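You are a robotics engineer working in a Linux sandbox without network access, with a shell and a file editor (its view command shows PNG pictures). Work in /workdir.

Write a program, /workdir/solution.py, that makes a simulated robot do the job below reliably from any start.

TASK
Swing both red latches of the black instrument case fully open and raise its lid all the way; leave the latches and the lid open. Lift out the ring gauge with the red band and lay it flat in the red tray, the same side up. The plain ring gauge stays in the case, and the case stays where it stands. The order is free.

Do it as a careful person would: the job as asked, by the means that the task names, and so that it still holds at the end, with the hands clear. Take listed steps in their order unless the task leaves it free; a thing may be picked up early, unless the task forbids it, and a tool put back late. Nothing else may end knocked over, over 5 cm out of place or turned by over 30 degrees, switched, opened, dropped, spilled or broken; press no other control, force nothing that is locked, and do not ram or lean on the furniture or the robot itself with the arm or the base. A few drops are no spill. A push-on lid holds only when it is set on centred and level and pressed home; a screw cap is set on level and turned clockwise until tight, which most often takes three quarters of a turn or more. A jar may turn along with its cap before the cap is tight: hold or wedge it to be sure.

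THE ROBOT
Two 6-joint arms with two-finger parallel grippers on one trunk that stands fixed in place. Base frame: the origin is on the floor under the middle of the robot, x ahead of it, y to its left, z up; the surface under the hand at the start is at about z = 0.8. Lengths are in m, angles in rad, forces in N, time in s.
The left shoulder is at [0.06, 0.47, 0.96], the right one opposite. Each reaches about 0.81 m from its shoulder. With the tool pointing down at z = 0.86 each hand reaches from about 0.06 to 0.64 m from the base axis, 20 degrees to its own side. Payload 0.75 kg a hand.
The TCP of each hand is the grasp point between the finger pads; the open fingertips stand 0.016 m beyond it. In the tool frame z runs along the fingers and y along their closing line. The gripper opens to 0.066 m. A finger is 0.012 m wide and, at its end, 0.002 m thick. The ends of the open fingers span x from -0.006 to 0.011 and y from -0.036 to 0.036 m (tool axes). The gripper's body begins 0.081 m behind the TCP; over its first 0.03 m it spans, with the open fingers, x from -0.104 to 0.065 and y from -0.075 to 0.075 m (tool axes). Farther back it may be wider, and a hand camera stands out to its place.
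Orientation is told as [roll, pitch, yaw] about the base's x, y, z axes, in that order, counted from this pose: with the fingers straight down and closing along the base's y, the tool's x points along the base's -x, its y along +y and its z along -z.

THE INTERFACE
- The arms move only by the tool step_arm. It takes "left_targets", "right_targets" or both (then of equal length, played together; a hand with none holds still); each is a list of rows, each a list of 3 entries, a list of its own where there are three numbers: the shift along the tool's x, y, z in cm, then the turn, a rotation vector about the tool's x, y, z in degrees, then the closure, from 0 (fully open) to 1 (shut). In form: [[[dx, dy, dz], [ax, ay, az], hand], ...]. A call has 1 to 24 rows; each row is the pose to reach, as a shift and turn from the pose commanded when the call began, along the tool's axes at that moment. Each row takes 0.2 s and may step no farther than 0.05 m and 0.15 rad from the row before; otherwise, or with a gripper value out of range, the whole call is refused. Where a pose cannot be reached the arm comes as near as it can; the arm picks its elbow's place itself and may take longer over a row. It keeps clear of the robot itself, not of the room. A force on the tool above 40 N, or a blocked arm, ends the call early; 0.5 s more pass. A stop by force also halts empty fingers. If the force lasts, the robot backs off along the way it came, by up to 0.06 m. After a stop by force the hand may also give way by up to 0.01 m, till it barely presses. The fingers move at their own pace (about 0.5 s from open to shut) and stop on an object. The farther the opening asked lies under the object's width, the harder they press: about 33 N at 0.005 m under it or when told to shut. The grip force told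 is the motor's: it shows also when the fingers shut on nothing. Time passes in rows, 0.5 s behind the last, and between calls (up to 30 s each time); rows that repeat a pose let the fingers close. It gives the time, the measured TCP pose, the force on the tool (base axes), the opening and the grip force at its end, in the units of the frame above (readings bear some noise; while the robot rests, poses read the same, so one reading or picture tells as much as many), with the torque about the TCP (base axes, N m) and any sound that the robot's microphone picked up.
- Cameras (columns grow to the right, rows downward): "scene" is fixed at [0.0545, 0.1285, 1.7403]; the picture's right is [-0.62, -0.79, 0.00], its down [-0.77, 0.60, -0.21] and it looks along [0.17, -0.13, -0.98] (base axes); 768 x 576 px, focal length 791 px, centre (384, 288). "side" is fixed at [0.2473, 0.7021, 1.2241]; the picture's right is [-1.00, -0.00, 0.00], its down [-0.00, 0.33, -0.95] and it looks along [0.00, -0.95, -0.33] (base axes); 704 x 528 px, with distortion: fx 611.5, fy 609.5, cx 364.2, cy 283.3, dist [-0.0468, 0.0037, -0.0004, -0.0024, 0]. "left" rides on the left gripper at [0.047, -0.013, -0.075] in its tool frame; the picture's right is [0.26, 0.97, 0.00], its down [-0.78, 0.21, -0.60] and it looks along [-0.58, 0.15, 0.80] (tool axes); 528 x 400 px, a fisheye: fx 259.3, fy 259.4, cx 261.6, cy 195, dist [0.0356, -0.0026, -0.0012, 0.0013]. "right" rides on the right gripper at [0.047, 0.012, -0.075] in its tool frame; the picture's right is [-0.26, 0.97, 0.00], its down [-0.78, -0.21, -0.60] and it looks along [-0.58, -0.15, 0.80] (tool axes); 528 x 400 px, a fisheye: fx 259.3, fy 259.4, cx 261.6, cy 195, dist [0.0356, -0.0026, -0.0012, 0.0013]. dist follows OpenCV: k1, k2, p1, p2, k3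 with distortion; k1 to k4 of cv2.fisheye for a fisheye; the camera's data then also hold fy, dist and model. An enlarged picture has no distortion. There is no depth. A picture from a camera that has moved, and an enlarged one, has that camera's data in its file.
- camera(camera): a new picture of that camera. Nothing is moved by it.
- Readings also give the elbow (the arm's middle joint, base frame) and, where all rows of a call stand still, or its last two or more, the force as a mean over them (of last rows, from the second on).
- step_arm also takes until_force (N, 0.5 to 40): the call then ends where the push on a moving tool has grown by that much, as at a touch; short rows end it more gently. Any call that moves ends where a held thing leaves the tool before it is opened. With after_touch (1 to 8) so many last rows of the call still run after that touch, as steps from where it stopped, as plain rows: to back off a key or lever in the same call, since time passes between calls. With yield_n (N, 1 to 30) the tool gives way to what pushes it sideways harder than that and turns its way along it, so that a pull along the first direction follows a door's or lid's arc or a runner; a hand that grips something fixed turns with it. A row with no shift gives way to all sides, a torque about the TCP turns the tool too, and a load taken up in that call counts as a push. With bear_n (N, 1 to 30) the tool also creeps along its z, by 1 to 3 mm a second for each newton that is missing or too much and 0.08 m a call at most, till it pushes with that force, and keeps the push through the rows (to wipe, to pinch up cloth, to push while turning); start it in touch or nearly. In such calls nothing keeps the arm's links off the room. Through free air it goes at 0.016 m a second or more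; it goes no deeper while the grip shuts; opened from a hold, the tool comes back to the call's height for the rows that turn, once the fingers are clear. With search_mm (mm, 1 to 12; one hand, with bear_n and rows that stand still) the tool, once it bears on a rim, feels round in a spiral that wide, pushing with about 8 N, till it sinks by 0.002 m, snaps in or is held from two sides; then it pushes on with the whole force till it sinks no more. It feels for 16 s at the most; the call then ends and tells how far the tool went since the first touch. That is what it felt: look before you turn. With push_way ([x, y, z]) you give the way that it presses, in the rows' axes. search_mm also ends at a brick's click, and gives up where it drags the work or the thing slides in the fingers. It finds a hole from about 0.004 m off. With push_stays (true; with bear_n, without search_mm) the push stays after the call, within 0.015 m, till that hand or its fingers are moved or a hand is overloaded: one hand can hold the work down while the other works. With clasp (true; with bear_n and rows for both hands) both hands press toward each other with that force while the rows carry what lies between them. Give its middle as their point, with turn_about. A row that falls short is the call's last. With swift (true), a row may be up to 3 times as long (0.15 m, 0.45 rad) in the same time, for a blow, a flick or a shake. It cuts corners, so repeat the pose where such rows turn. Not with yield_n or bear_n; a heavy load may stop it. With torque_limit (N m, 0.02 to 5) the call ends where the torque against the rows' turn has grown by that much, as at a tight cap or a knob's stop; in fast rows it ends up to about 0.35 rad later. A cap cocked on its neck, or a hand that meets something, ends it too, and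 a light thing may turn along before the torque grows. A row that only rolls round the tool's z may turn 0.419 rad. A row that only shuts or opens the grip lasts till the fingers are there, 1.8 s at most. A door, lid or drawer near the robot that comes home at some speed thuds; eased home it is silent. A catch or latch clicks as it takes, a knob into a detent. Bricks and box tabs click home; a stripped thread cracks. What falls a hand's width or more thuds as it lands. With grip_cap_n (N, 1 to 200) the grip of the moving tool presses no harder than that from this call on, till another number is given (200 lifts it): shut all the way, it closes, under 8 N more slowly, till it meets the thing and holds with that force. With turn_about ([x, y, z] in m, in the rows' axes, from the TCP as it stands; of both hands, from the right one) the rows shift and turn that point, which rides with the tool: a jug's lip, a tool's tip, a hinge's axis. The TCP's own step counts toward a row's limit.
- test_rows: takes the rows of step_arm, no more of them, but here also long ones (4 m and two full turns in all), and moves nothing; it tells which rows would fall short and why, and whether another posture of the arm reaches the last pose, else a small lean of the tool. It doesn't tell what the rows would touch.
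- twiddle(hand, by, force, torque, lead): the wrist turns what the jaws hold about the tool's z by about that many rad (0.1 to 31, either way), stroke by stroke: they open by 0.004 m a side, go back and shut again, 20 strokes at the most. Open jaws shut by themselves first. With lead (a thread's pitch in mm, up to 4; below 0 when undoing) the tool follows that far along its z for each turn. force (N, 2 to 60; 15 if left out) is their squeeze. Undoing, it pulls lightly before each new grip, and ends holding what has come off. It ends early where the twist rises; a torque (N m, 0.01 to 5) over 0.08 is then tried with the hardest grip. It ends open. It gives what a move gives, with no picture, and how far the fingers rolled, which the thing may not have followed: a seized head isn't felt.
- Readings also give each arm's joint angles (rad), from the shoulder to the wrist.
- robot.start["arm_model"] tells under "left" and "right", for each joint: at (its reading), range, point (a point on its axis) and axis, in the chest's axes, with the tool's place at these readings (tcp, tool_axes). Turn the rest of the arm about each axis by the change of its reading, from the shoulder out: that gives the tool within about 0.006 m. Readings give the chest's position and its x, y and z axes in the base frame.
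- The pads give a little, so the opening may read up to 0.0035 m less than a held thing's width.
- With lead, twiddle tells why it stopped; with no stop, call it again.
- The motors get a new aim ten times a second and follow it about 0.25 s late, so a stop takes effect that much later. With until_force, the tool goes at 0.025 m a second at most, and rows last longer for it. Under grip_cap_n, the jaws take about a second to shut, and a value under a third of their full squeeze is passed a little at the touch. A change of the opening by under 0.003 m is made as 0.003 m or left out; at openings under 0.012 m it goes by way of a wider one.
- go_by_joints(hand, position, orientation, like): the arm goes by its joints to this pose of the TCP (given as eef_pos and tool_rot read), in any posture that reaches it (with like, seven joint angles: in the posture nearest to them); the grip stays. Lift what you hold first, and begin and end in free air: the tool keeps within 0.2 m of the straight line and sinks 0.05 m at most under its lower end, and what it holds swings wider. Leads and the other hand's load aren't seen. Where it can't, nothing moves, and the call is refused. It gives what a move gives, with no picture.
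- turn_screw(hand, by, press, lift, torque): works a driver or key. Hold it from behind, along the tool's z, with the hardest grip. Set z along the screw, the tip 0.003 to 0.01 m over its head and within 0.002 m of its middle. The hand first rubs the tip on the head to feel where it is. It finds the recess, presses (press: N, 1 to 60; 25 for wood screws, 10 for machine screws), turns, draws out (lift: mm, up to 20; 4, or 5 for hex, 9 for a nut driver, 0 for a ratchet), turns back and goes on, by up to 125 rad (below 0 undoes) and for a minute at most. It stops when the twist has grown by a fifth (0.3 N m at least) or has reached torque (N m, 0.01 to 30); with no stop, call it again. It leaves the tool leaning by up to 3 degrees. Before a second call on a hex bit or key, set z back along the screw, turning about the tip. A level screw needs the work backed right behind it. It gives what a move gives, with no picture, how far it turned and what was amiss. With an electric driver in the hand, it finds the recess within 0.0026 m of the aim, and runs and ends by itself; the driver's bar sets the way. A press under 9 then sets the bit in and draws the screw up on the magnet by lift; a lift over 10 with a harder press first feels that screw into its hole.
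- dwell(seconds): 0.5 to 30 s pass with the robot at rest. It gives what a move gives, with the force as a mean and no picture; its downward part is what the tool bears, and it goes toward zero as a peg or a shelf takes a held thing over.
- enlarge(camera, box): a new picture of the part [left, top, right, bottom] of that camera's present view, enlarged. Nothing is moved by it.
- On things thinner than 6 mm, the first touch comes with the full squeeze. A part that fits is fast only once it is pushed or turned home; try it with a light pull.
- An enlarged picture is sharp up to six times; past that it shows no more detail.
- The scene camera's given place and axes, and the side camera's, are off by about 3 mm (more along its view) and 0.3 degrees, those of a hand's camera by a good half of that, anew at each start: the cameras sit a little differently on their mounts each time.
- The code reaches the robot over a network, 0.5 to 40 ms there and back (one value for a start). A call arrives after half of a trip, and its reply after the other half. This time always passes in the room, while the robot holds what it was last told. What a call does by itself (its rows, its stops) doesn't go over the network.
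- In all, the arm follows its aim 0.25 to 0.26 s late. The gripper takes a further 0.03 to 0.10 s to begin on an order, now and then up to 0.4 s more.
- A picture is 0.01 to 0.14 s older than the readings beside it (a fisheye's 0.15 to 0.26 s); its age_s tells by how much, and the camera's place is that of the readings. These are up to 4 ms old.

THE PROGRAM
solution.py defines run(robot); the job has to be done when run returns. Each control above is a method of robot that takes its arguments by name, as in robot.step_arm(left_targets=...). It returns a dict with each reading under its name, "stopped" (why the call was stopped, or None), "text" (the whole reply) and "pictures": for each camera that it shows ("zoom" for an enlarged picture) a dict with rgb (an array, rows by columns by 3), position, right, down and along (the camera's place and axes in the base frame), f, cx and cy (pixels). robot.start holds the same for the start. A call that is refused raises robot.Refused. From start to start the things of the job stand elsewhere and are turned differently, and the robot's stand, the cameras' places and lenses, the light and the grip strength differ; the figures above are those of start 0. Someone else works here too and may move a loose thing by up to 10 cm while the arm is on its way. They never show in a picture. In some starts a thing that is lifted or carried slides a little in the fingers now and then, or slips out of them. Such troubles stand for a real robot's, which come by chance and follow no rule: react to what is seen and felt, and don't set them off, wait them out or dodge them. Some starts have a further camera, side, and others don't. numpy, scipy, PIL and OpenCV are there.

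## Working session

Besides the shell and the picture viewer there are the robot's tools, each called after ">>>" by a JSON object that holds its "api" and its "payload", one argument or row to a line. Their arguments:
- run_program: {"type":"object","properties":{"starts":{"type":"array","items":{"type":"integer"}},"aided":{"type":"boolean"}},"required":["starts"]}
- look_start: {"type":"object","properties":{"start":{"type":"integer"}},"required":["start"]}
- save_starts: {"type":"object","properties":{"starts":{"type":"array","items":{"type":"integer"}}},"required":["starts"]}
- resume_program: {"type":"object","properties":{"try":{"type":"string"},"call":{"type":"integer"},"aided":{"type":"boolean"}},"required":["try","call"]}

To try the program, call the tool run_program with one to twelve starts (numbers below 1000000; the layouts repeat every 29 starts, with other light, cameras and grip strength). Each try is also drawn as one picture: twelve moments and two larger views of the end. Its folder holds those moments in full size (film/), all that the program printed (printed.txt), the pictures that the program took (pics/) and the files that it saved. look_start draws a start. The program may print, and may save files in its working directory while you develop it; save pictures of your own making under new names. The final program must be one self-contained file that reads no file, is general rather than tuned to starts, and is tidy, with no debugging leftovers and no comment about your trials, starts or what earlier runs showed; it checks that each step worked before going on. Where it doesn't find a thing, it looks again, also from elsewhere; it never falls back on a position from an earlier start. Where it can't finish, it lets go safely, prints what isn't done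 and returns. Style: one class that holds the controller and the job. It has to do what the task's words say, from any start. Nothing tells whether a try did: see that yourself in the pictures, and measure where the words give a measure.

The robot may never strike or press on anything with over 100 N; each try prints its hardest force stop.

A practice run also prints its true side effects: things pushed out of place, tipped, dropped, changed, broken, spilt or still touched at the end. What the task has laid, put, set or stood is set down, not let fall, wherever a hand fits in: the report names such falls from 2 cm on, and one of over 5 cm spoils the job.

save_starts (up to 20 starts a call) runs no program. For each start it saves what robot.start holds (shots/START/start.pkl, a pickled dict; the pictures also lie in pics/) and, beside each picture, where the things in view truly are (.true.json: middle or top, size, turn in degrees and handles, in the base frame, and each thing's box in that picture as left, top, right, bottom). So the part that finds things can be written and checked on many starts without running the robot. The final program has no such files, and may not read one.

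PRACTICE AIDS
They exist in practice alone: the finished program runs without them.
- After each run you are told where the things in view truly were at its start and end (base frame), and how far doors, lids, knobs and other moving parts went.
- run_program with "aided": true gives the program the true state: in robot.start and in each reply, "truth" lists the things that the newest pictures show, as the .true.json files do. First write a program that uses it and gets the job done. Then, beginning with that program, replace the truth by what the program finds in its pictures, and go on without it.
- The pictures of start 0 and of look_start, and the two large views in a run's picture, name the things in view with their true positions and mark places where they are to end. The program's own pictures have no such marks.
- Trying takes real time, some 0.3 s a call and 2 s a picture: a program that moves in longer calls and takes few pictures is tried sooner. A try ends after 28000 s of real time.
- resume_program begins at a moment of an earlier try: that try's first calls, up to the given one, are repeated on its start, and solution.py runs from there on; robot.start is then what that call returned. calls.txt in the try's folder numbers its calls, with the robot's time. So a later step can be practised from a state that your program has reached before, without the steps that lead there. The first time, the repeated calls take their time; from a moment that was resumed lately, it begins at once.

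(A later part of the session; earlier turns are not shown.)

```bash
cd /workdir && cat dev/job.py
```

```text
"""Open the instrument case and move the red-banded ring gauge into the red tray."""
import itertools

import cv2
import numpy as np
from scipy.ndimage import map_coordinates
from scipy.optimize import least_squares, minimize
from scipy.spatial.transform import Rotation

MM = 0.001
UP = np.array([0.0, 0.0, 1.0])
HANDS = ("left", "right")
SIDE = {"left": 1, "right": -1}

# The robot. Points on the fingers are given in the tool's axes.
JOINTS = [0, 1, 3, 4, 5, 6]
JOINT_LAG = np.radians([[-0.15, -1.4, -0.35, -0.05, -0.1, -0.1], [0.15, 0.5, 0.4, 0.05, 0.1, 0.1]])
POINTING_DOWN = np.diag([-1.0, 1.0, -1.0])
ARM_REACH = 0.597
WRIST_TO_TCP = 0.2
OPENING = 0.066
NOSE = np.array([-1.6, 0, 16]) * MM
HEEL = np.array([7.7, 0, 16]) * MM
PAD = np.array([3, 0, 9]) * MM
FINGER_EDGES = np.array([[[14.07, 11.09, -10], [7.66, 4.19, 15.88]],
                         [[7.66, 0, 15.88], [-1.64, 0, 16.02]],
                         [[-1.64, 0, 16.02], [-10.46, 2.3, -10]]]) * MM

# The case. Its origin lies between the latch pivots; x points to the hinge, y to the left.
BENCH_Z = 0.8
PIVOT_Z = BENCH_Z + 0.019
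WALL_Z = BENCH_Z + 0.036
LATCH_SPACING = 0.184
LATCH_OPEN = 80
KEEPER_WIDTH = 0.024
CASE_MIDDLE = np.array([94, 0, 0]) * MM
CASE_SIZE = np.array([180, 240]) * MM
HINGE = np.array([184, 0, 17]) * MM
LID_OPEN = 100

# The ring gauge, whose band runs round its middle, and the tray.
RING_RADIUS = 0.03
BAND_RADIUS = 0.0303
RING_HEIGHT = 0.018
BAND_Z = BENCH_Z + 0.014
TRAY_SIZE = np.array([140, 110]) * MM
TRAY_RIM_Z = BENCH_Z + 0.025
TRAY_FLOOR_Z = BENCH_Z + 0.003


class CaseJob:
    """Controller for the two arms and their cameras, and the job done with them."""

    def __init__(self, robot):
        self.robot = robot
        self.now = robot.start
        self.model = robot.start["arm_model"]
        self.chest = np.array(robot.start["chest position"])
        self.sent = {hand: self.reading(hand) for hand in HANDS}
        self.aim_joints = {hand: self.joints(hand) for hand in HANDS}
        self.lag = {hand: JOINT_LAG.copy() for hand in HANDS}
        self.sense = {hand: np.ones(6, int) for hand in HANDS}
        self.closure = dict.fromkeys(HANDS, 0.0)
        self.finger_views = {hand: [] for hand in HANDS}
        self.finger_votes = dict.fromkeys(HANDS, 0.0)
        self.camera_error = {hand: np.zeros(3) for hand in HANDS}
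        # What the looks at the latches refine: both arms' joint offsets, and the case's x, y and yaw.
        self.estimate = np.zeros(15)
        self.spread = np.diag(np.r_[np.full(12, np.radians(1.5)), np.ones(3)] ** 2)
        self.case_origin = np.zeros(3)
        self.latch_shape = self.latch_points()
        self.latch_angle = dict.fromkeys(HANDS, 0.0)
        self.latch_touched = dict.fromkeys(HANDS, False)

    # ------------------------------------------------------------------ geometry

    @staticmethod
    def turn(axis, degrees):
        return Rotation.from_euler(axis, degrees, degrees=True).as_matrix()

    def tool(self, lean, yaw):
        """Tool axes with the fingers leaning forward from straight down, heading along yaw."""
        return self.turn("z", yaw) @ self.turn("y", -lean) @ POINTING_DOWN

    @property
    def case_yaw(self):
        return np.degrees(self.estimate[14])

    def case_axes(self, pitch=0.0):
        return self.turn("z", self.case_yaw) @ self.turn("y", pitch)

    def on_case(self, point):
        return self.case_origin + self.case_axes() @ point

    def pivot(self, side):
        return self.on_case([0, SIDE[side] * LATCH_SPACING / 2, 0])

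    @staticmethod
    def other(hand):
        return HANDS[hand == "left"]

    def shoulder(self, hand):
        return self.chest + self.model[hand]["point"][1]

    def stretch(self, hand, position, axes):
        """Distance from shoulder to wrist that a tool pose needs."""
        return np.linalg.norm(position - WRIST_TO_TCP * axes[:, 2] - self.shoulder(hand))

    def nearer_hand(self, point):
        return min(HANDS, key=lambda hand: np.linalg.norm(point - self.shoulder(hand)))

    # ------------------------------------------------------------------ the arms

    def forward(self, hand, joints):
        """TCP, tool axes and Jacobian at these joint angles."""
        model = self.model[hand]
        frame, origin, ways, points = np.eye(3), self.chest, [], []
        for index, angle in zip(JOINTS, joints):
            axis, point = np.array(model["axis"][index]), np.array(model["point"][index])
            ways.append(frame @ axis)
            points.append(origin + frame @ point)
            frame = frame @ cv2.Rodrigues(axis / np.linalg.norm(axis) * (angle - model["at"][index]))[0]
            origin = points[-1] - frame @ point
        position = origin + frame @ model["tcp"]
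        axes = Rotation.from_matrix(frame @ np.transpose(model["tool_axes"])).as_matrix()
        return position, axes, np.hstack([np.cross(ways, position - points), ways]).T

    def inverse(self, hand, position, axes, joints):
        """Joint angles near the given ones that bring the tool as near to the pose as can be."""
        low, high = np.array(self.model[hand]["range"])[JOINTS].T
        for _ in range(12):
            here, frame, jacobian = self.forward(hand, joints)
            error = np.r_[position - here, Rotation.from_matrix(axes @ frame.T).as_rotvec()]
            if np.linalg.norm(error) < 2e-5:
                break
            step = np.linalg.solve(jacobian.T @ jacobian + 1e-4 * np.eye(6), jacobian.T @ error)
            joints = np.clip(joints + step / max(1, np.abs(step).max() / 0.2), low + 0.06, high - 0.06)
        return joints

    def offsets(self, hand):
        first = 6 * HANDS.index(hand)
        return self.estimate[first:first + 6]

    def reading(self, hand):
        axes = Rotation.from_euler("xyz", self.now[hand + "_tool_rot"]).as_matrix() @ POINTING_DOWN
        return np.array(self.now[hand + "_eef_pos"]), axes

    def joints(self, hand):
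        return self.inverse(hand, *self.reading(hand), np.array(self.now[hand + "_joint angles"])[JOINTS])

    def pose(self, hand):
        """Where the tool is: its reading, corrected for the joint offsets."""
        return self.forward(hand, self.joints(hand) + self.offsets(hand))[:2]

    def aim(self, hand):
        """Where the tool is meant to be."""
        return self.forward(hand, self.aim_joints[hand] + self.offsets(hand))[:2]

    def width(self, hand):
        return self.now[hand + "_width"]

    @staticmethod
    def line(start, end, step, most_turn):
        """Evenly spaced poses after start, up to end."""
        spin = Rotation.from_matrix(end[1] @ start[1].T).as_rotvec()
        count = int(max(np.linalg.norm(end[0] - start[0]) / step, np.linalg.norm(spin) / most_turn)) + 1
        return [(start[0] + share * (end[0] - start[0]), Rotation.from_rotvec(share * spin).as_matrix() @ start[1])
                for share in np.arange(1, count + 1) / count]

    def command(self, hand):
        """The pose to order so that each joint, trailing by its friction, rests at its aim."""
        return self.forward(hand, self.aim_joints[hand] + self.lag[hand][self.sense[hand], range(6)])[:2]

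    def send(self, hand, commands):
        """Order the poses one after another; false if the robot stopped on the way."""
        poses = [self.sent[hand]]
        for pose in commands:
            poses += self.line(poses[-1], pose, 0.048, 0.145)
        poses = poses[1:] + poses[-1:]
        for first in range(0, len(poses), 24):
            part = poses[first:first + 24]
            origin, frame = self.sent[hand]
            rows = [[(100 * frame.T @ (position - origin)).tolist(),
                     Rotation.from_matrix(frame.T @ axes).as_rotvec(degrees=True).tolist(),
                     self.closure[hand]] for position, axes in part]
            self.now = self.robot.step_arm(**{hand + "_targets": rows})
            self.sent[hand] = part[-1]
            if self.now["stopped"]:
                self.resume(hand)
                return False
        return True

    def resume(self, hand):
        """After a stop, go on from where the hand is."""
        self.sent[hand] = self.reading(hand)
        self.aim_joints[hand] = self.joints(hand)

    def play(self, hand, poses):
        """Run the tool through the poses."""
        commands = []
        for position, axes in poses:
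            before = self.aim_joints[hand]
            after = self.inverse(hand, position, axes, before + self.offsets(hand)) - self.offsets(hand)
            self.sense[hand] = np.where(abs(after - before) > 5e-4, after > before, self.sense[hand])
            self.aim_joints[hand] = after
            commands.append(self.command(hand))
        return self.send(hand, commands)

    def move(self, hand, position, axes, step=0.025):
        """Go along a straight line, slowing down at its end."""
        poses = [self.aim(hand)] + self.line(self.aim(hand), (position, axes), step, 0.11)
        return self.play(hand, poses[1:-1] + self.line(poses[-2], poses[-1], step / 2.5, 0.045))

    def shift(self, hand, offset, step=0.015):
        position, axes = self.aim(hand)
        return self.move(hand, position + offset, axes, step)

    def settle(self, hand, rounds, tolerance=0.9 * MM):
        """In free air, learn how far each joint trails and close the gap to the aim."""
        for _ in range(rounds):
            if np.linalg.norm(self.aim(hand)[0] - self.pose(hand)[0]) < tolerance:
                break
            error = self.aim_joints[hand] - self.joints(hand)
            self.lag[hand][self.sense[hand], range(6)] += 0.8 * error
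            self.lag[hand] = np.clip(self.lag[hand], JOINT_LAG - 0.025, JOINT_LAG + 0.025)
            self.sense[hand] = np.where(abs(error) > 1e-3, error > 0, self.sense[hand])
            if not self.send(hand, [self.command(hand)]):
                return False
        return True

    def go(self, hand, position, axes, rounds=1, step=0.025):
        return self.move(hand, position, axes, step) and self.settle(hand, rounds)

    def swing(self, hand, centre, degrees, step=4):
        """Turn the hand rigidly about the line through centre along the case's y."""
        position, axes = self.aim(hand)
        count = int(abs(degrees) / step) + 1
        turns = [self.case_axes(degrees * k / count) @ self.case_axes().T for k in range(1, count + 1)]
        return self.play(hand, [(centre + turn @ (position - centre), turn @ axes) for turn in turns])

    def grip(self, hand, closure):
        self.closure[hand] = closure
        self.send(hand, [self.sent[hand]])
        return self.width(hand)

    def change_posture(self, hand, position, axes, wrist):
        """Go by the joints to a pose, with the three wrist joints near the given angles."""
        joints = np.r_[self.aim_joints[hand][:3], wrist]
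        for _ in range(4):
            joints = self.inverse(hand, position, axes, joints)
        self.aim_joints[hand] = joints - self.offsets(hand)
        self.sent[hand] = position, axes = self.forward(hand, self.aim_joints[hand])[:2]
        self.now = self.robot.go_by_joints(
            hand=hand, position=position.tolist(), like=np.insert(self.aim_joints[hand], 2, 0).tolist(),
            orientation=Rotation.from_matrix(axes @ POINTING_DOWN).as_euler("xyz").tolist())
        if self.now["stopped"]:
            self.resume(hand)
            raise RuntimeError(f"the {hand} arm was stopped on its way")

    def wrist_bent_up(self, hand):
        return self.aim_joints[hand][4] < 0

    def sideways_stand(self, hand):
        """A pose in free air from which the hand can reach sideways with its wrist bent up."""
        return np.array([0.29, 0.14 * SIDE[hand], 1.0]), self.tool(75, -70 * SIDE[hand])

    def park(self, hand):
        """Draw the empty hand back over the gap in front of the bench, on its own side."""
        position, axes = self.aim(hand)
        rest = np.array([0.22, 0.42 * SIDE[hand], 1.1]), self.tool(10, -20 * SIDE[hand])
        if np.linalg.norm(position - rest[0]) < 0.04:
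            return
        self.closure[hand] = 0.0
        if self.wrist_bent_up(hand):
            stand, axes = self.sideways_stand(hand)
            self.move(hand, np.r_[position[:2], 0.96], axes)
            self.move(hand, stand, axes, 0.035)
            self.change_posture(hand, *rest, [0, 1.5, 0])
            return
        if position[2] < 0.95:
            self.move(hand, np.array([position[0] - 0.04, position[1], 0.97]), axes)
        self.move(hand, *rest, 0.035)

    # ------------------------------------------------------------------ cameras

    @staticmethod
    def project(view, points):
        offsets = np.atleast_2d(points) - view["position"]
        x, y, z = offsets @ view["right"], offsets @ view["down"], offsets @ view["along"]
        if view.get("model") == "fisheye":
            radius = np.hypot(x, y) + 1e-12
            angle = np.arctan2(radius, z)
            scale = angle * np.polyval([*view["dist"][::-1], 1], angle ** 2) / radius
        else:
            scale = 1 / z
        return np.stack([view["cx"] + view["f"] * x * scale,
                         view["cy"] + view.get("fy", view["f"]) * y * scale], -1)

    @staticmethod
    def rays(view, pixels):
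        flat = (np.atleast_2d(pixels) - [view["cx"], view["cy"]]) / [view["f"], view.get("fy", view["f"])]
        if view.get("model") == "fisheye":
            radius = np.linalg.norm(flat, axis=1) + 1e-12
            angle = radius
            for _ in range(8):
                angle = radius / np.polyval([*view["dist"][::-1], 1], angle ** 2)
            local = np.c_[flat * (np.sin(angle) / radius)[:, None], np.cos(angle)]
        else:
            if "dist" in view:
                flat = cv2.undistortPoints(flat[:, None], np.eye(3), np.array(view["dist"]))[:, 0]
            local = np.c_[flat, np.ones(len(flat))]
        world = local @ np.array([view["right"], view["down"], view["along"]])
        return world / np.linalg.norm(world, axis=1, keepdims=True)

    def on_level(self, view, pixels, z):
        """Where the pixels' rays meet the level plane at height z."""
        rays = self.rays(view, pixels)
        return view["position"] + rays * ((z - view["position"][2]) / np.minimum(rays[:, 2:], -1e-3))

    def corrected(self, camera, picture):
        """The picture with the place and axes that its camera truly has."""
        view = dict(picture, position=np.array(picture["position"], float))
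        if camera in HANDS:
            (read, read_axes), (position, axes) = self.reading(camera), self.pose(camera)
            view["position"] = position + axes @ (read_axes.T @ (view["position"] - read) - self.camera_error[camera])
            view.update({key: axes @ read_axes.T @ view[key] for key in ("right", "down", "along")})
        return view

    def look(self, camera, calibrate=False):
        picture = self.robot.camera(camera=camera)["pictures"][camera]
< truncated lines 332-499 >
...n ((0, 40, 80) if self.latch_touched[side] else (0,))), key=lambda fit: fit.cost)
        fit = least_squares(residuals, fit.x, loss="cauchy", f_scale=2, bounds=limits)
        if 0.4 * np.percentile(abs(fit.fun[:48]), 70) > 1.5 or np.linalg.norm(fit.x[:3]) > 40:
            return None
        return near + fit.x[:3] * MM, fit.x[3:]

    def sight_latch(self, hand, side, calibrate=False):
        """Measure a latch with the hand's camera, and refine the case's place and the joint offsets."""
        view = self.enlarge(hand, self.look(hand, calibrate), self.pivot(side) + self.latch_middle(side), 80)
        found = self.fit_latch(view, side)
        if found is None:
            return False
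        pivot, (roll, angle, yaw) = found
        position, _, jacobian = self.forward(hand, self.joints(hand) + self.offsets(hand))
        sway = np.vstack([jacobian[:3] + np.cross(jacobian[3:].T, pivot - position).T,
                          self.case_axes().T @ jacobian[3:]])
        arm = self.pivot(side) - self.case_origin
        columns = 6 * HANDS.index(hand) + np.arange(6)
        effect = np.zeros((6, 15))
        effect[:, columns] = -sway
        effect[:2, 12:14], effect[:3, 14], effect[5, 14] = np.eye(2), np.cross(UP, arm), 1
        surprise = np.r_[pivot - arm - [*self.estimate[12:14], PIVOT_Z], np.radians([roll, -angle, yaw])]
        noise = np.diag(np.r_[np.array([0.8, 0.8, 1.2]) * MM,
                              np.radians([0.7, 1000 if self.latch_touched[side] else 1, 0.9])] ** 2)
        if surprise @ np.linalg.solve(effect @ self.spread @ effect.T + noise, surprise) > 35:
            self.doubt_case(0.03, 8)
        gain = self.spread @ effect.T @ np.linalg.inv(effect @ self.spread @ effect.T + noise)
        change = gain @ surprise
        self.estimate = self.estimate + change
        self.spread = self.spread - gain @ effect @ self.spread
        moved = sway @ change[columns]
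        self.case_origin = self.case_origin + pivot + moved[:3] - self.pivot(side)
        self.latch_angle[side] = angle - np.degrees(moved[4]) if self.latch_touched[side] else 0.0
        return True

    def beside(self, side, spot, point=NOSE, twist=0):
        """A pose of that side's hand, reaching along the case's front from its end.

        It brings a point of the finger next to the case to a spot given in mm from the latch's
        pivot, with y toward the case's end; twist rolls the finger's upper edge off the case.
        """
        sign = SIDE[side]
        axes = self.tool(55, self.case_yaw - 70 * sign) @ self.turn("z", sign * twist)
        finger = point + [0, sign * OPENING * (1 - self.closure[side]) / 2, 0]
        return self.pivot(side) + self.case_axes() @ (np.multiply(spot, [1, sign, 1]) * MM) - axes @ finger, axes

    def watch_latch(self, side):
        """Bring that side's hand beside the latch and measure it from above and from its own level."""
        self.closure[side] = 0.0
        arriving = not self.wrist_bent_up(side)
        if arriving:
            self.park(self.other(side))
            self.park(side)
            stand, axes = self.sideways_stand(side)
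            self.change_posture(side, stand, axes, [-1, -0.7, 0.7])
            self.look(side, calibrate=True)
            self.move(side, self.beside(side, [0, 45, 130])[0], axes, 0.035)
        self.go(side, *self.beside(side, [0, 45, 60]), 0)
        return self.sight_latch(side, side, arriving)

    def pry_latch(self, side, height):
        """Slide a fingertip into the slot behind the latch and twist it there, as one would a coin."""
        if not (self.go(side, *self.beside(side, [-2, 36, height]), 1, 0.015) and self.sight_latch(side, side)):
            return
        self.closure[side] = 0.72
        if self.go(side, *self.beside(side, [0, 23, height]), 3, 0.01):
            self.latch_touched[side] = True
            slide = [self.beside(side, [1, y, height]) for y in np.linspace(20, 6, 6)]
            twist = [self.beside(side, [min(angle / 8 - 0.8, 3.5), 11, height - 7.6], HEEL, angle)
                     for angle in range(0, 55, 4)]
            if self.play(side, slide):
                self.play(side, twist)
            self.doubt_case(0.002, 0.7)
        self.shift(side, self.case_axes() @ [-0.002, 0.026 * SIDE[side], 0.004], 0.01)

    def sweep_latch(self, side):
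        """Take the loose latch down to its stop with a fingertip on its inner face."""
        self.closure[side] = 0.4
        if self.go(side, *self.beside(side, [-2, 28, 16]), 2, 0.015):
            self.play(side, [self.beside(side, spot) for spot in (
                [-2, 20, 16], [-2, 13, 15], [-2, 7, 15], [-2, 6, 15], [-5, 6, 14], [-8, 6, 13], [-11, 6, 12],
                [-14, 6, 11], [-16, 6, 9], [-18, 5, 7], [-19, 4, 4], [-19, 3, 1])])
            self.doubt_case(0.002, 0.7)
        self.shift(side, self.case_axes() @ [0, 0.026 * SIDE[side], 0.016], 0.012)

    def open_latch(self, side):
        heights = itertools.cycle((15, 17, 13))
        swept = False
        for _ in range(9):
            if not self.watch_latch(side):
                self.find_case()
            elif self.latch_angle[side] < 7:
                self.pry_latch(side, next(heights))
            elif self.latch_angle[side] < LATCH_OPEN - 2.5 or not swept:
                self.sweep_latch(side)
                swept = True
            else:
                return
        raise RuntimeError(f"the {side} latch is not fully open")

    # ------------------------------------------------------------------ the lid

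    def pinch_keeper(self, hand):
        """Close the fingers on both sides of the keeper, the lid's lug behind that hand's latch."""
        for spot, lean, closure in (([-15, 0, 65], 10, 0), ([-15, 0, 65], 45, 0), ([-5, 0, 37], 45, 0.25)):
            self.closure[hand] = closure
            axes = self.tool(lean, self.case_yaw)
            self.go(hand, self.pivot(hand) + self.case_axes() @ spot * MM - axes @ NOSE, axes)
            if not self.sight_latch(hand, hand, calibrate=not closure):
                return False
        reached = self.go(hand, self.pivot(hand) + self.case_axes() @ [3.5, 0, 23] * MM - axes @ NOSE, axes, 3, 0.015)
        self.doubt_case(0.004, 1.5)
        return reached and abs(self.grip(hand, 1.0) - KEEPER_WIDTH) < 4 * MM

    def lift_lid(self, hand):
        """Lift the lid by its keeper; its hinge then holds it."""
        held = (self.pinch_keeper(hand)
                and self.swing(hand, self.on_case(HINGE), 38, 3)
                and self.width(hand) > KEEPER_WIDTH - 4 * MM)
        self.grip(hand, 0.0)
        self.shift(hand, self.case_axes() @ [-0.05, 0, 0.01])
        return held

    def push_lid(self, hand, start, end):
        """Put the shut fingertips under the lid and push it over."""
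        hinge = self.on_case(HINGE + [0, SIDE[hand] * 0.055, 0])
        axes = self.tool(72, self.case_yaw)

        def spot(angle, radius, gap):
            return hinge + self.case_axes(angle) @ [-radius, 0, -gap] - axes @ NOSE

        self.closure[hand] = 0.97
        self.go(hand, spot(start, 0.215, 0.025), axes)
        self.move(hand, spot(start, 0.16, 0.025), axes, 0.015)
        self.play(hand, [(spot(angle, 0.16, 0), axes) for angle in np.linspace(start - 5, end - 6, 20)])
        self.play(hand, [(spot(angle, 0.16, 0), axes) for angle in np.linspace(end - 5, end + 0.7, 7)])
        nose = self.case_axes().T @ (self.pose(hand)[0] + self.pose(hand)[1] @ NOSE - hinge)
        self.robot.say('nose angle', np.degrees(np.arctan2(nose[2], -nose[0])).round(1))
        self.doubt_case(0.004, 1.5)
        self.shift(hand, self.case_axes() @ [-0.1, 0, 0], 0.025)

    def raise_lid(self):
        hand = self.nearer_hand(self.case_origin)
        self.park(self.other(hand))
        self.park(hand)
        if self.lift_lid(hand):
            self.push_lid(hand, 34, LID_OPEN)

    # ------------------------------------------------------------------ seeing the ring and the tray

    def band_rays(self, view):
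        """The steep rays on which the picture shows thin red lines."""
        excess, _ = self.redness(view)
        size = int(view["f"] / 16) | 1
        thin = cv2.morphologyEx(excess, cv2.MORPH_TOPHAT, cv2.getStructuringElement(cv2.MORPH_ELLIPSE, (size, size)))
        least = np.maximum.reduce([0.5 * excess, 0.2 * view["rgb"][..., 0], 0.5 * cv2.dilate(thin, np.ones((7, 7)))])
        rays = self.rays(view, np.argwhere((np.minimum(thin, excess) > least) & (thin > 18))[:, ::-1])
        return rays[rays[:, 2] < -0.3]

    def fit_ring(self, view):
        """Middle and axis of the ring whose red band the picture shows, or None."""
        eye, rays = view["position"], self.band_rays(view)
        if len(rays) < 40:
            return None
        flat = (eye + rays * (BAND_Z - eye[2]) / rays[:, 2:])[:, :2]
        cells = np.unique(np.round(flat / 0.002), axis=0) * 0.002
        ways = np.arctan2(*(cells - eye[:2]).T[::-1])[:, None] + np.linspace(-1.4, 1.4, 29)
        votes, xs, ys = np.histogram2d((cells[:, :1] + BAND_RADIUS * np.cos(ways)).ravel(),
                                       (cells[:, 1:] + BAND_RADIUS * np.sin(ways)).ravel(),
                                       300, eye[:2, None] + [-0.45, 0.45])
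        votes = cv2.GaussianBlur(votes, (0, 0), 1)
        for _ in range(4):
            row, column = np.unravel_index(np.argmax(votes), votes.shape)
            cv2.circle(votes, (int(column), int(row)), 7, 0, -1)
            guess = np.array([xs[row] + 0.0015, ys[column] + 0.0015, BAND_Z])
            near = rays[np.linalg.norm(flat - guess[:2], axis=1) < BAND_RADIUS + 0.014]
            ring = self.fit_band(eye, near[::len(near) // 600 + 1], guess) if len(near) >= 40 else None
            if ring is not None:
                return ring
        return None

    def fit_band(self, eye, rays, guess):
        """The circle through the rays, if they follow a long enough arc of it on the camera's side."""
        def misses(x):
            frame = self.turn("xy", x[3:])
            start, ways = (eye - guess - x[:3] * MM) @ frame, rays @ frame
            hits = start[:2] - ways[:, :2] * start[2] / ways[:, 2:]
            radius = np.linalg.norm(hits, axis=1)
            outward = np.sum(hits * ways[:, :2], axis=1) / radius
            bearing = np.angle((hits @ [1, 1j]) / (start[:2] @ [1, 1j]), deg=True)
            return (radius - BAND_RADIUS) / MM * abs(ways[:, 2]) / np.hypot(ways[:, 2], outward), bearing

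        def residuals(x):
            return np.r_[misses(x)[0] / 1.5, x[2:] / [4, 3, 3] * np.sqrt(len(rays)) / 70]

        fit = least_squares(residuals, np.zeros(5), loss="soft_l1").x
        miss, bearing = misses(fit)
        good = (abs(miss) < 2.2) & (abs(bearing) < 110)
        arc = 10 * np.count_nonzero(np.histogram(bearing[good], 22, (-110, 110))[0] > len(rays) / 150)
        self.last = (good.mean().round(2), arc, fit.round(1).tolist())
        if good.mean() < 0.75 or arc < 100 or abs(fit[2]) > 30:
            return None
        return guess + fit[:3] * MM, self.turn("xy", fit[3:])[:, 2]

    @staticmethod
    def beyond_box(points, middle, yaw, size):
        """How far points lie outside a rectangle on the bench; below zero inside it."""
        local = ((points[..., 0] - middle[0]) + 1j * (points[..., 1] - middle[1])) * np.exp(-1j * np.radians(yaw))
        return np.maximum(abs(local.real) - size[0] / 2, abs(local.imag) - size[1] / 2)

    def fit_tray(self, view):
        """The x, y and yaw of the red tray, which may be partly hidden, or None."""
        guess, most = None, 0.12 * np.prod(TRAY_SIZE)
        for outline in self.red_patches(view, 400):
            flat = self.on_level(view, outline, TRAY_RIM_Z)
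            middle = (flat.min(0) + flat.max(0)) / 2
            area = cv2.contourArea(cv2.convexHull(flat[:, :2].astype(np.float32)))
            if (most < area < 2.2 * np.prod(TRAY_SIZE) and np.ptp(flat, axis=0).max() < 0.26
                    and np.linalg.norm(middle - self.chest) < 0.9
                    and min(np.linalg.norm(middle - self.pivot(side)) for side in HANDS) > 0.055):
                guess, most = middle[:2], area
        if guess is None:
            return None
        mask = self.redness(view)[1]
        stride = 2 if view["position"][2] > 1.3 else 5
        pixels = np.argwhere(np.ones_like(mask)[::stride, ::stride]) * stride
        levels = np.array([self.on_level(view, pixels[:, ::-1], z)[:, :2] for z in (TRAY_RIM_Z, BENCH_Z + 0.004)])
        near = np.linalg.norm(levels[0] - guess, axis=1) < 0.17
        levels, red = levels[:, near], mask[tuple(pixels[near].T)]

        def covered(x, soft, every=1):
            beyond = self.beyond_box(levels[:, ::every], guess + x[:2] * MM, x[2], TRAY_SIZE).min(0)
            return np.clip(0.5 - beyond / soft, 0, 1)

        def cost(x, soft=0.004, every=1):
            return covered(x, soft, every) @ np.where(red[::every], -1, 0.3)

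        grid = np.array(list(itertools.product(range(-48, 49, 12), range(-48, 49, 12), range(0, 180, 15))), float)
        best = grid[np.argsort([cost(x, 0.012, 7) for x in grid])[:6]]
        fit = min((minimize(cost, x, method="Nelder-Mead",
                            options=dict(xatol=0.3, fatol=0.5, initial_simplex=x + 6 * np.eye(4, 3))) for x in best),
                  key=lambda fit: fit.fun).x
        inside = covered(fit, 0.004)
        self.last = (round(inside @ red / inside.sum(), 2), round(most / np.prod(TRAY_SIZE), 2))
        return np.r_[guess + fit[:2] * MM, fit[2]] if inside @ red > 0.25 * inside.sum() else None

    # ------------------------------------------------------------------ the job

    def run(self):
        for hand in HANDS:
            self.calibrate(hand, self.robot.start["pictures"][hand])
        self.find_case()
        last = self.nearer_hand(self.case_origin)
        self.open_latch(self.other(last))
        self.open_latch(last)
        self.raise_lid()
        self.experiment(last)

    def experiment(self, hand):
        views = []
        def keep(v):
            views.append(dict(view=v, T=dict(self.robot.T), origin=self.case_origin, yaw=self.case_yaw)); return v
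        self.closure[hand] = 0.0
        self.go(hand, self.on_case([0.0, 0.03 * SIDE[hand], 0.12]), self.tool(50, 0))
        keep(self.look(hand))
        self.park(hand)
        keep(self.look("scene"))
        centre = self.on_case(CASE_MIDDLE)
        hand = self.nearer_hand(centre + [0, -0.05, 0])
        axes = self.tool(30, -35 * SIDE[hand])
        self.go(hand, centre + [-0.04, 0, 0.1], axes)
        view = keep(self.look(hand))
        keep(self.enlarge(hand, view, centre, 150))
        self.go(hand, centre + [-0.01, -0.05, 0.04], axes)
        view = keep(self.look(hand))
        keep(self.enlarge(hand, view, centre + [0, -0.05, 0], 100))
        self.park(hand)
        pickle.dump(views, open('views.pkl', 'wb'))


def run(robot):
    CaseJob(robot).run()
```

```bash
cd /workdir && cat dev/harness.py dev/mk.sh dev/pr.sh dev/sm.sh dev/ed.py
```

```text
# ======================= dev harness (not part of the final program) =======================
import copy, pickle, functools, traceback, sys
class _Spy:
    def __init__(s, robot):
        s.r = robot; s.start = robot.start; s.Refused = robot.Refused; s.log = []; s.kept = []; s.T = {}; s.n = 0; s.f = open('dev.txt', 'w'); s.T0 = {}
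        s.eat(robot.start); s.last = ''
    def eat(s, r):
        for t in r.get('truth', []) or []:
            s.T[t['name']] = t; s.T0.setdefault(t['name'], t)
    def tline(s):
        T, T0 = s.T, s.T0; o = []
        for n, k in (('left case latch', 'L'), ('right case latch', 'R')):
            if n in T:
                d = np.round((np.array(T[n]['pivot']) - T0[n]['pivot']) * 1000).astype(int)
                o.append(f"{k}{T[n]['now']:.0f}({d[0]},{d[1]},{d[2]})")
        if 'instrument case lid' in T: o.append(f"lid{T['instrument case lid']['now']:.1f}")
        for n, k in (('red-banded ring gauge', 'ring'), ('scrap tray', 'tray')):
            if n in T and (k == 'ring' and T.get('instrument case lid', {}).get('now', 0) > 90 or T[n]['centre'] != T0[n]['centre']): o.append(f"{k}{T[n]['centre']}t{T[n].get('tilt')}".replace(' ', ''))
        return ' '.join(o)
    def say(s, *a):
        print(s.n, *a, file=s.f, flush=True)
    def __getattr__(s, name):
        f = getattr(s.r, name)
        def g(**kw):
            r = f(**kw); s.n += 1; s.eat(r)
            s.log.append(dict(n=s.n, name=name, kw=kw, r={k: v for k, v in r.items() if k not in ('pictures', 'text', 'truth')}, T=dict(s.T)))
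            if name == 'go_by_joints': s.say('joints', kw['hand'], np.round(kw['like'], 2).tolist(), r[kw['hand'] + '_joint angles'], r['stopped'])
            if name == 'step_arm':
                h = 'left' if 'left_targets' in kw else 'right'
                j = s.job; j.now = r; p = j.pose(h)[0]
                s.say('   .', h[0], len(kw[h + '_targets']), np.round(p * 1000).astype(int).tolist(), 'e', np.round((j.aim(h)[0] - p) * 1000, 1).tolist(), 'w', r[h + '_width'], s.tline(), *[v for k, v in r.items() if 'sound' in k or 'heard' in k])
                if r['stopped']: s.say('STOPPED', r['stopped'])
            return r
        return g
def _fmt(x):
    if isinstance(x, np.ndarray) and x.size == 3 and abs(x).max() > 1.5: return str(x.round(1).tolist())
    if isinstance(x, np.ndarray): return str(np.round(x * 1000, 1).tolist()) if x.size <= 3 else ('M' + str(np.round(Rotation.from_matrix(x).as_euler('yxz', degrees=True), 1).tolist()) if x.shape == (3, 3) else 'A')
    if isinstance(x, (tuple, list)): return '(' + ','.join(map(_fmt, x)) + ')'
    if isinstance(x, dict): return '' if 'rgb' in x else '{' + ','.join(map(_fmt, x.values())) + '}'
    if isinstance(x, float): return f'{x:.3f}'
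    return str(x)
_WATCH = 'find_case fit_latch sight_latch pinch_keeper pry_latch sweep_latch lift_lid push_lid lid_angle fit_ring find_ring find_tray fit_tray take_ring set_down carry ring_in_tray grasp_plan relay_spot'.split()
_KEEP = 'fit_latch fit_ring spot_ring fit_tray'.split()
def _wrap(name):
    f = getattr(CaseJob, name)
    @functools.wraps(f)
    def g(self, *a, **k):
        r = f(self, *a, **k); s = self.robot
        if name in _KEEP: s.kept.append(dict(name=name, n=s.n, args=a, result=r, T=dict(s.T), state={k: copy.deepcopy(getattr(self, k)) for k in ('estimate', 'case_origin', 'latch_angle', 'latch_touched')}))
        extra = {'find_case': lambda: (self.case_origin, self.case_yaw), 'sight_latch': lambda: (self.pivot(a[1]), np.degrees(self.offsets(a[0])).round(1).tolist().__str__(), self.latch_angle[a[1]]), 'calibrate': lambda: self.camera_error[a[0]], 'hover_latch': lambda: self.latch_angle[a[1]]}.get(name, lambda: '')()
        s.say(name, *[x for x in a if isinstance(x, str)], '->', _fmt(r).replace(' ', ''), _fmt(extra).replace(' ', ''), '|', s.tline())
        return r
    setattr(CaseJob, name, g)
for _n in _WATCH:
    if hasattr(CaseJob, _n): _wrap(_n)
def run(robot):
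    spy = _Spy(robot)
    try: spy.job = CaseJob(spy); spy.job.run()
    except Exception: spy.say('EXC', traceback.format_exc()); print('EXC', traceback.format_exc()[-300:])
    pickle.dump(spy.log, open('log.pkl', 'wb'))
    pickle.dump(spy.kept, open('kept.pkl', 'wb'))
cd /workdir; cat dev/job.py ${1:+dev/$1.py} dev/harness.py > solution.py; python3 -c "import solution"
cat $1/dev.txt | sed 's/, /,/g; s/   \. / /' | cut -c1-200
for d in "$@"; do echo "== $d"; grep -v '   \. \|fit_latch\|joints ' $d/dev.txt | sed 's/, /,/g; s/ring\[.*//; s/ lid-0.0//; s/sight_latch \([lr]\)[a-z]* \([lr]\)[a-z]* -> True (\[[^]]*\],\[[^]]*\],/see \1 /' | cut -c1-150; done
class Ed:
    def __init__(s,f='/workdir/dev/job.py'): s.f=f; s.s=open(f).read()
    def rep(s,a,b):
        assert s.s.count(a)==1,(s.s.count(a),a); s.s=s.s.replace(a,b)
    def cut(s,a,b,new):
        i=s.s.index(a); j=s.s.index(b,i); s.s=s.s[:i]+new+s.s[j:]
    def save(s): open(s.f,'w').write(s.s)
```

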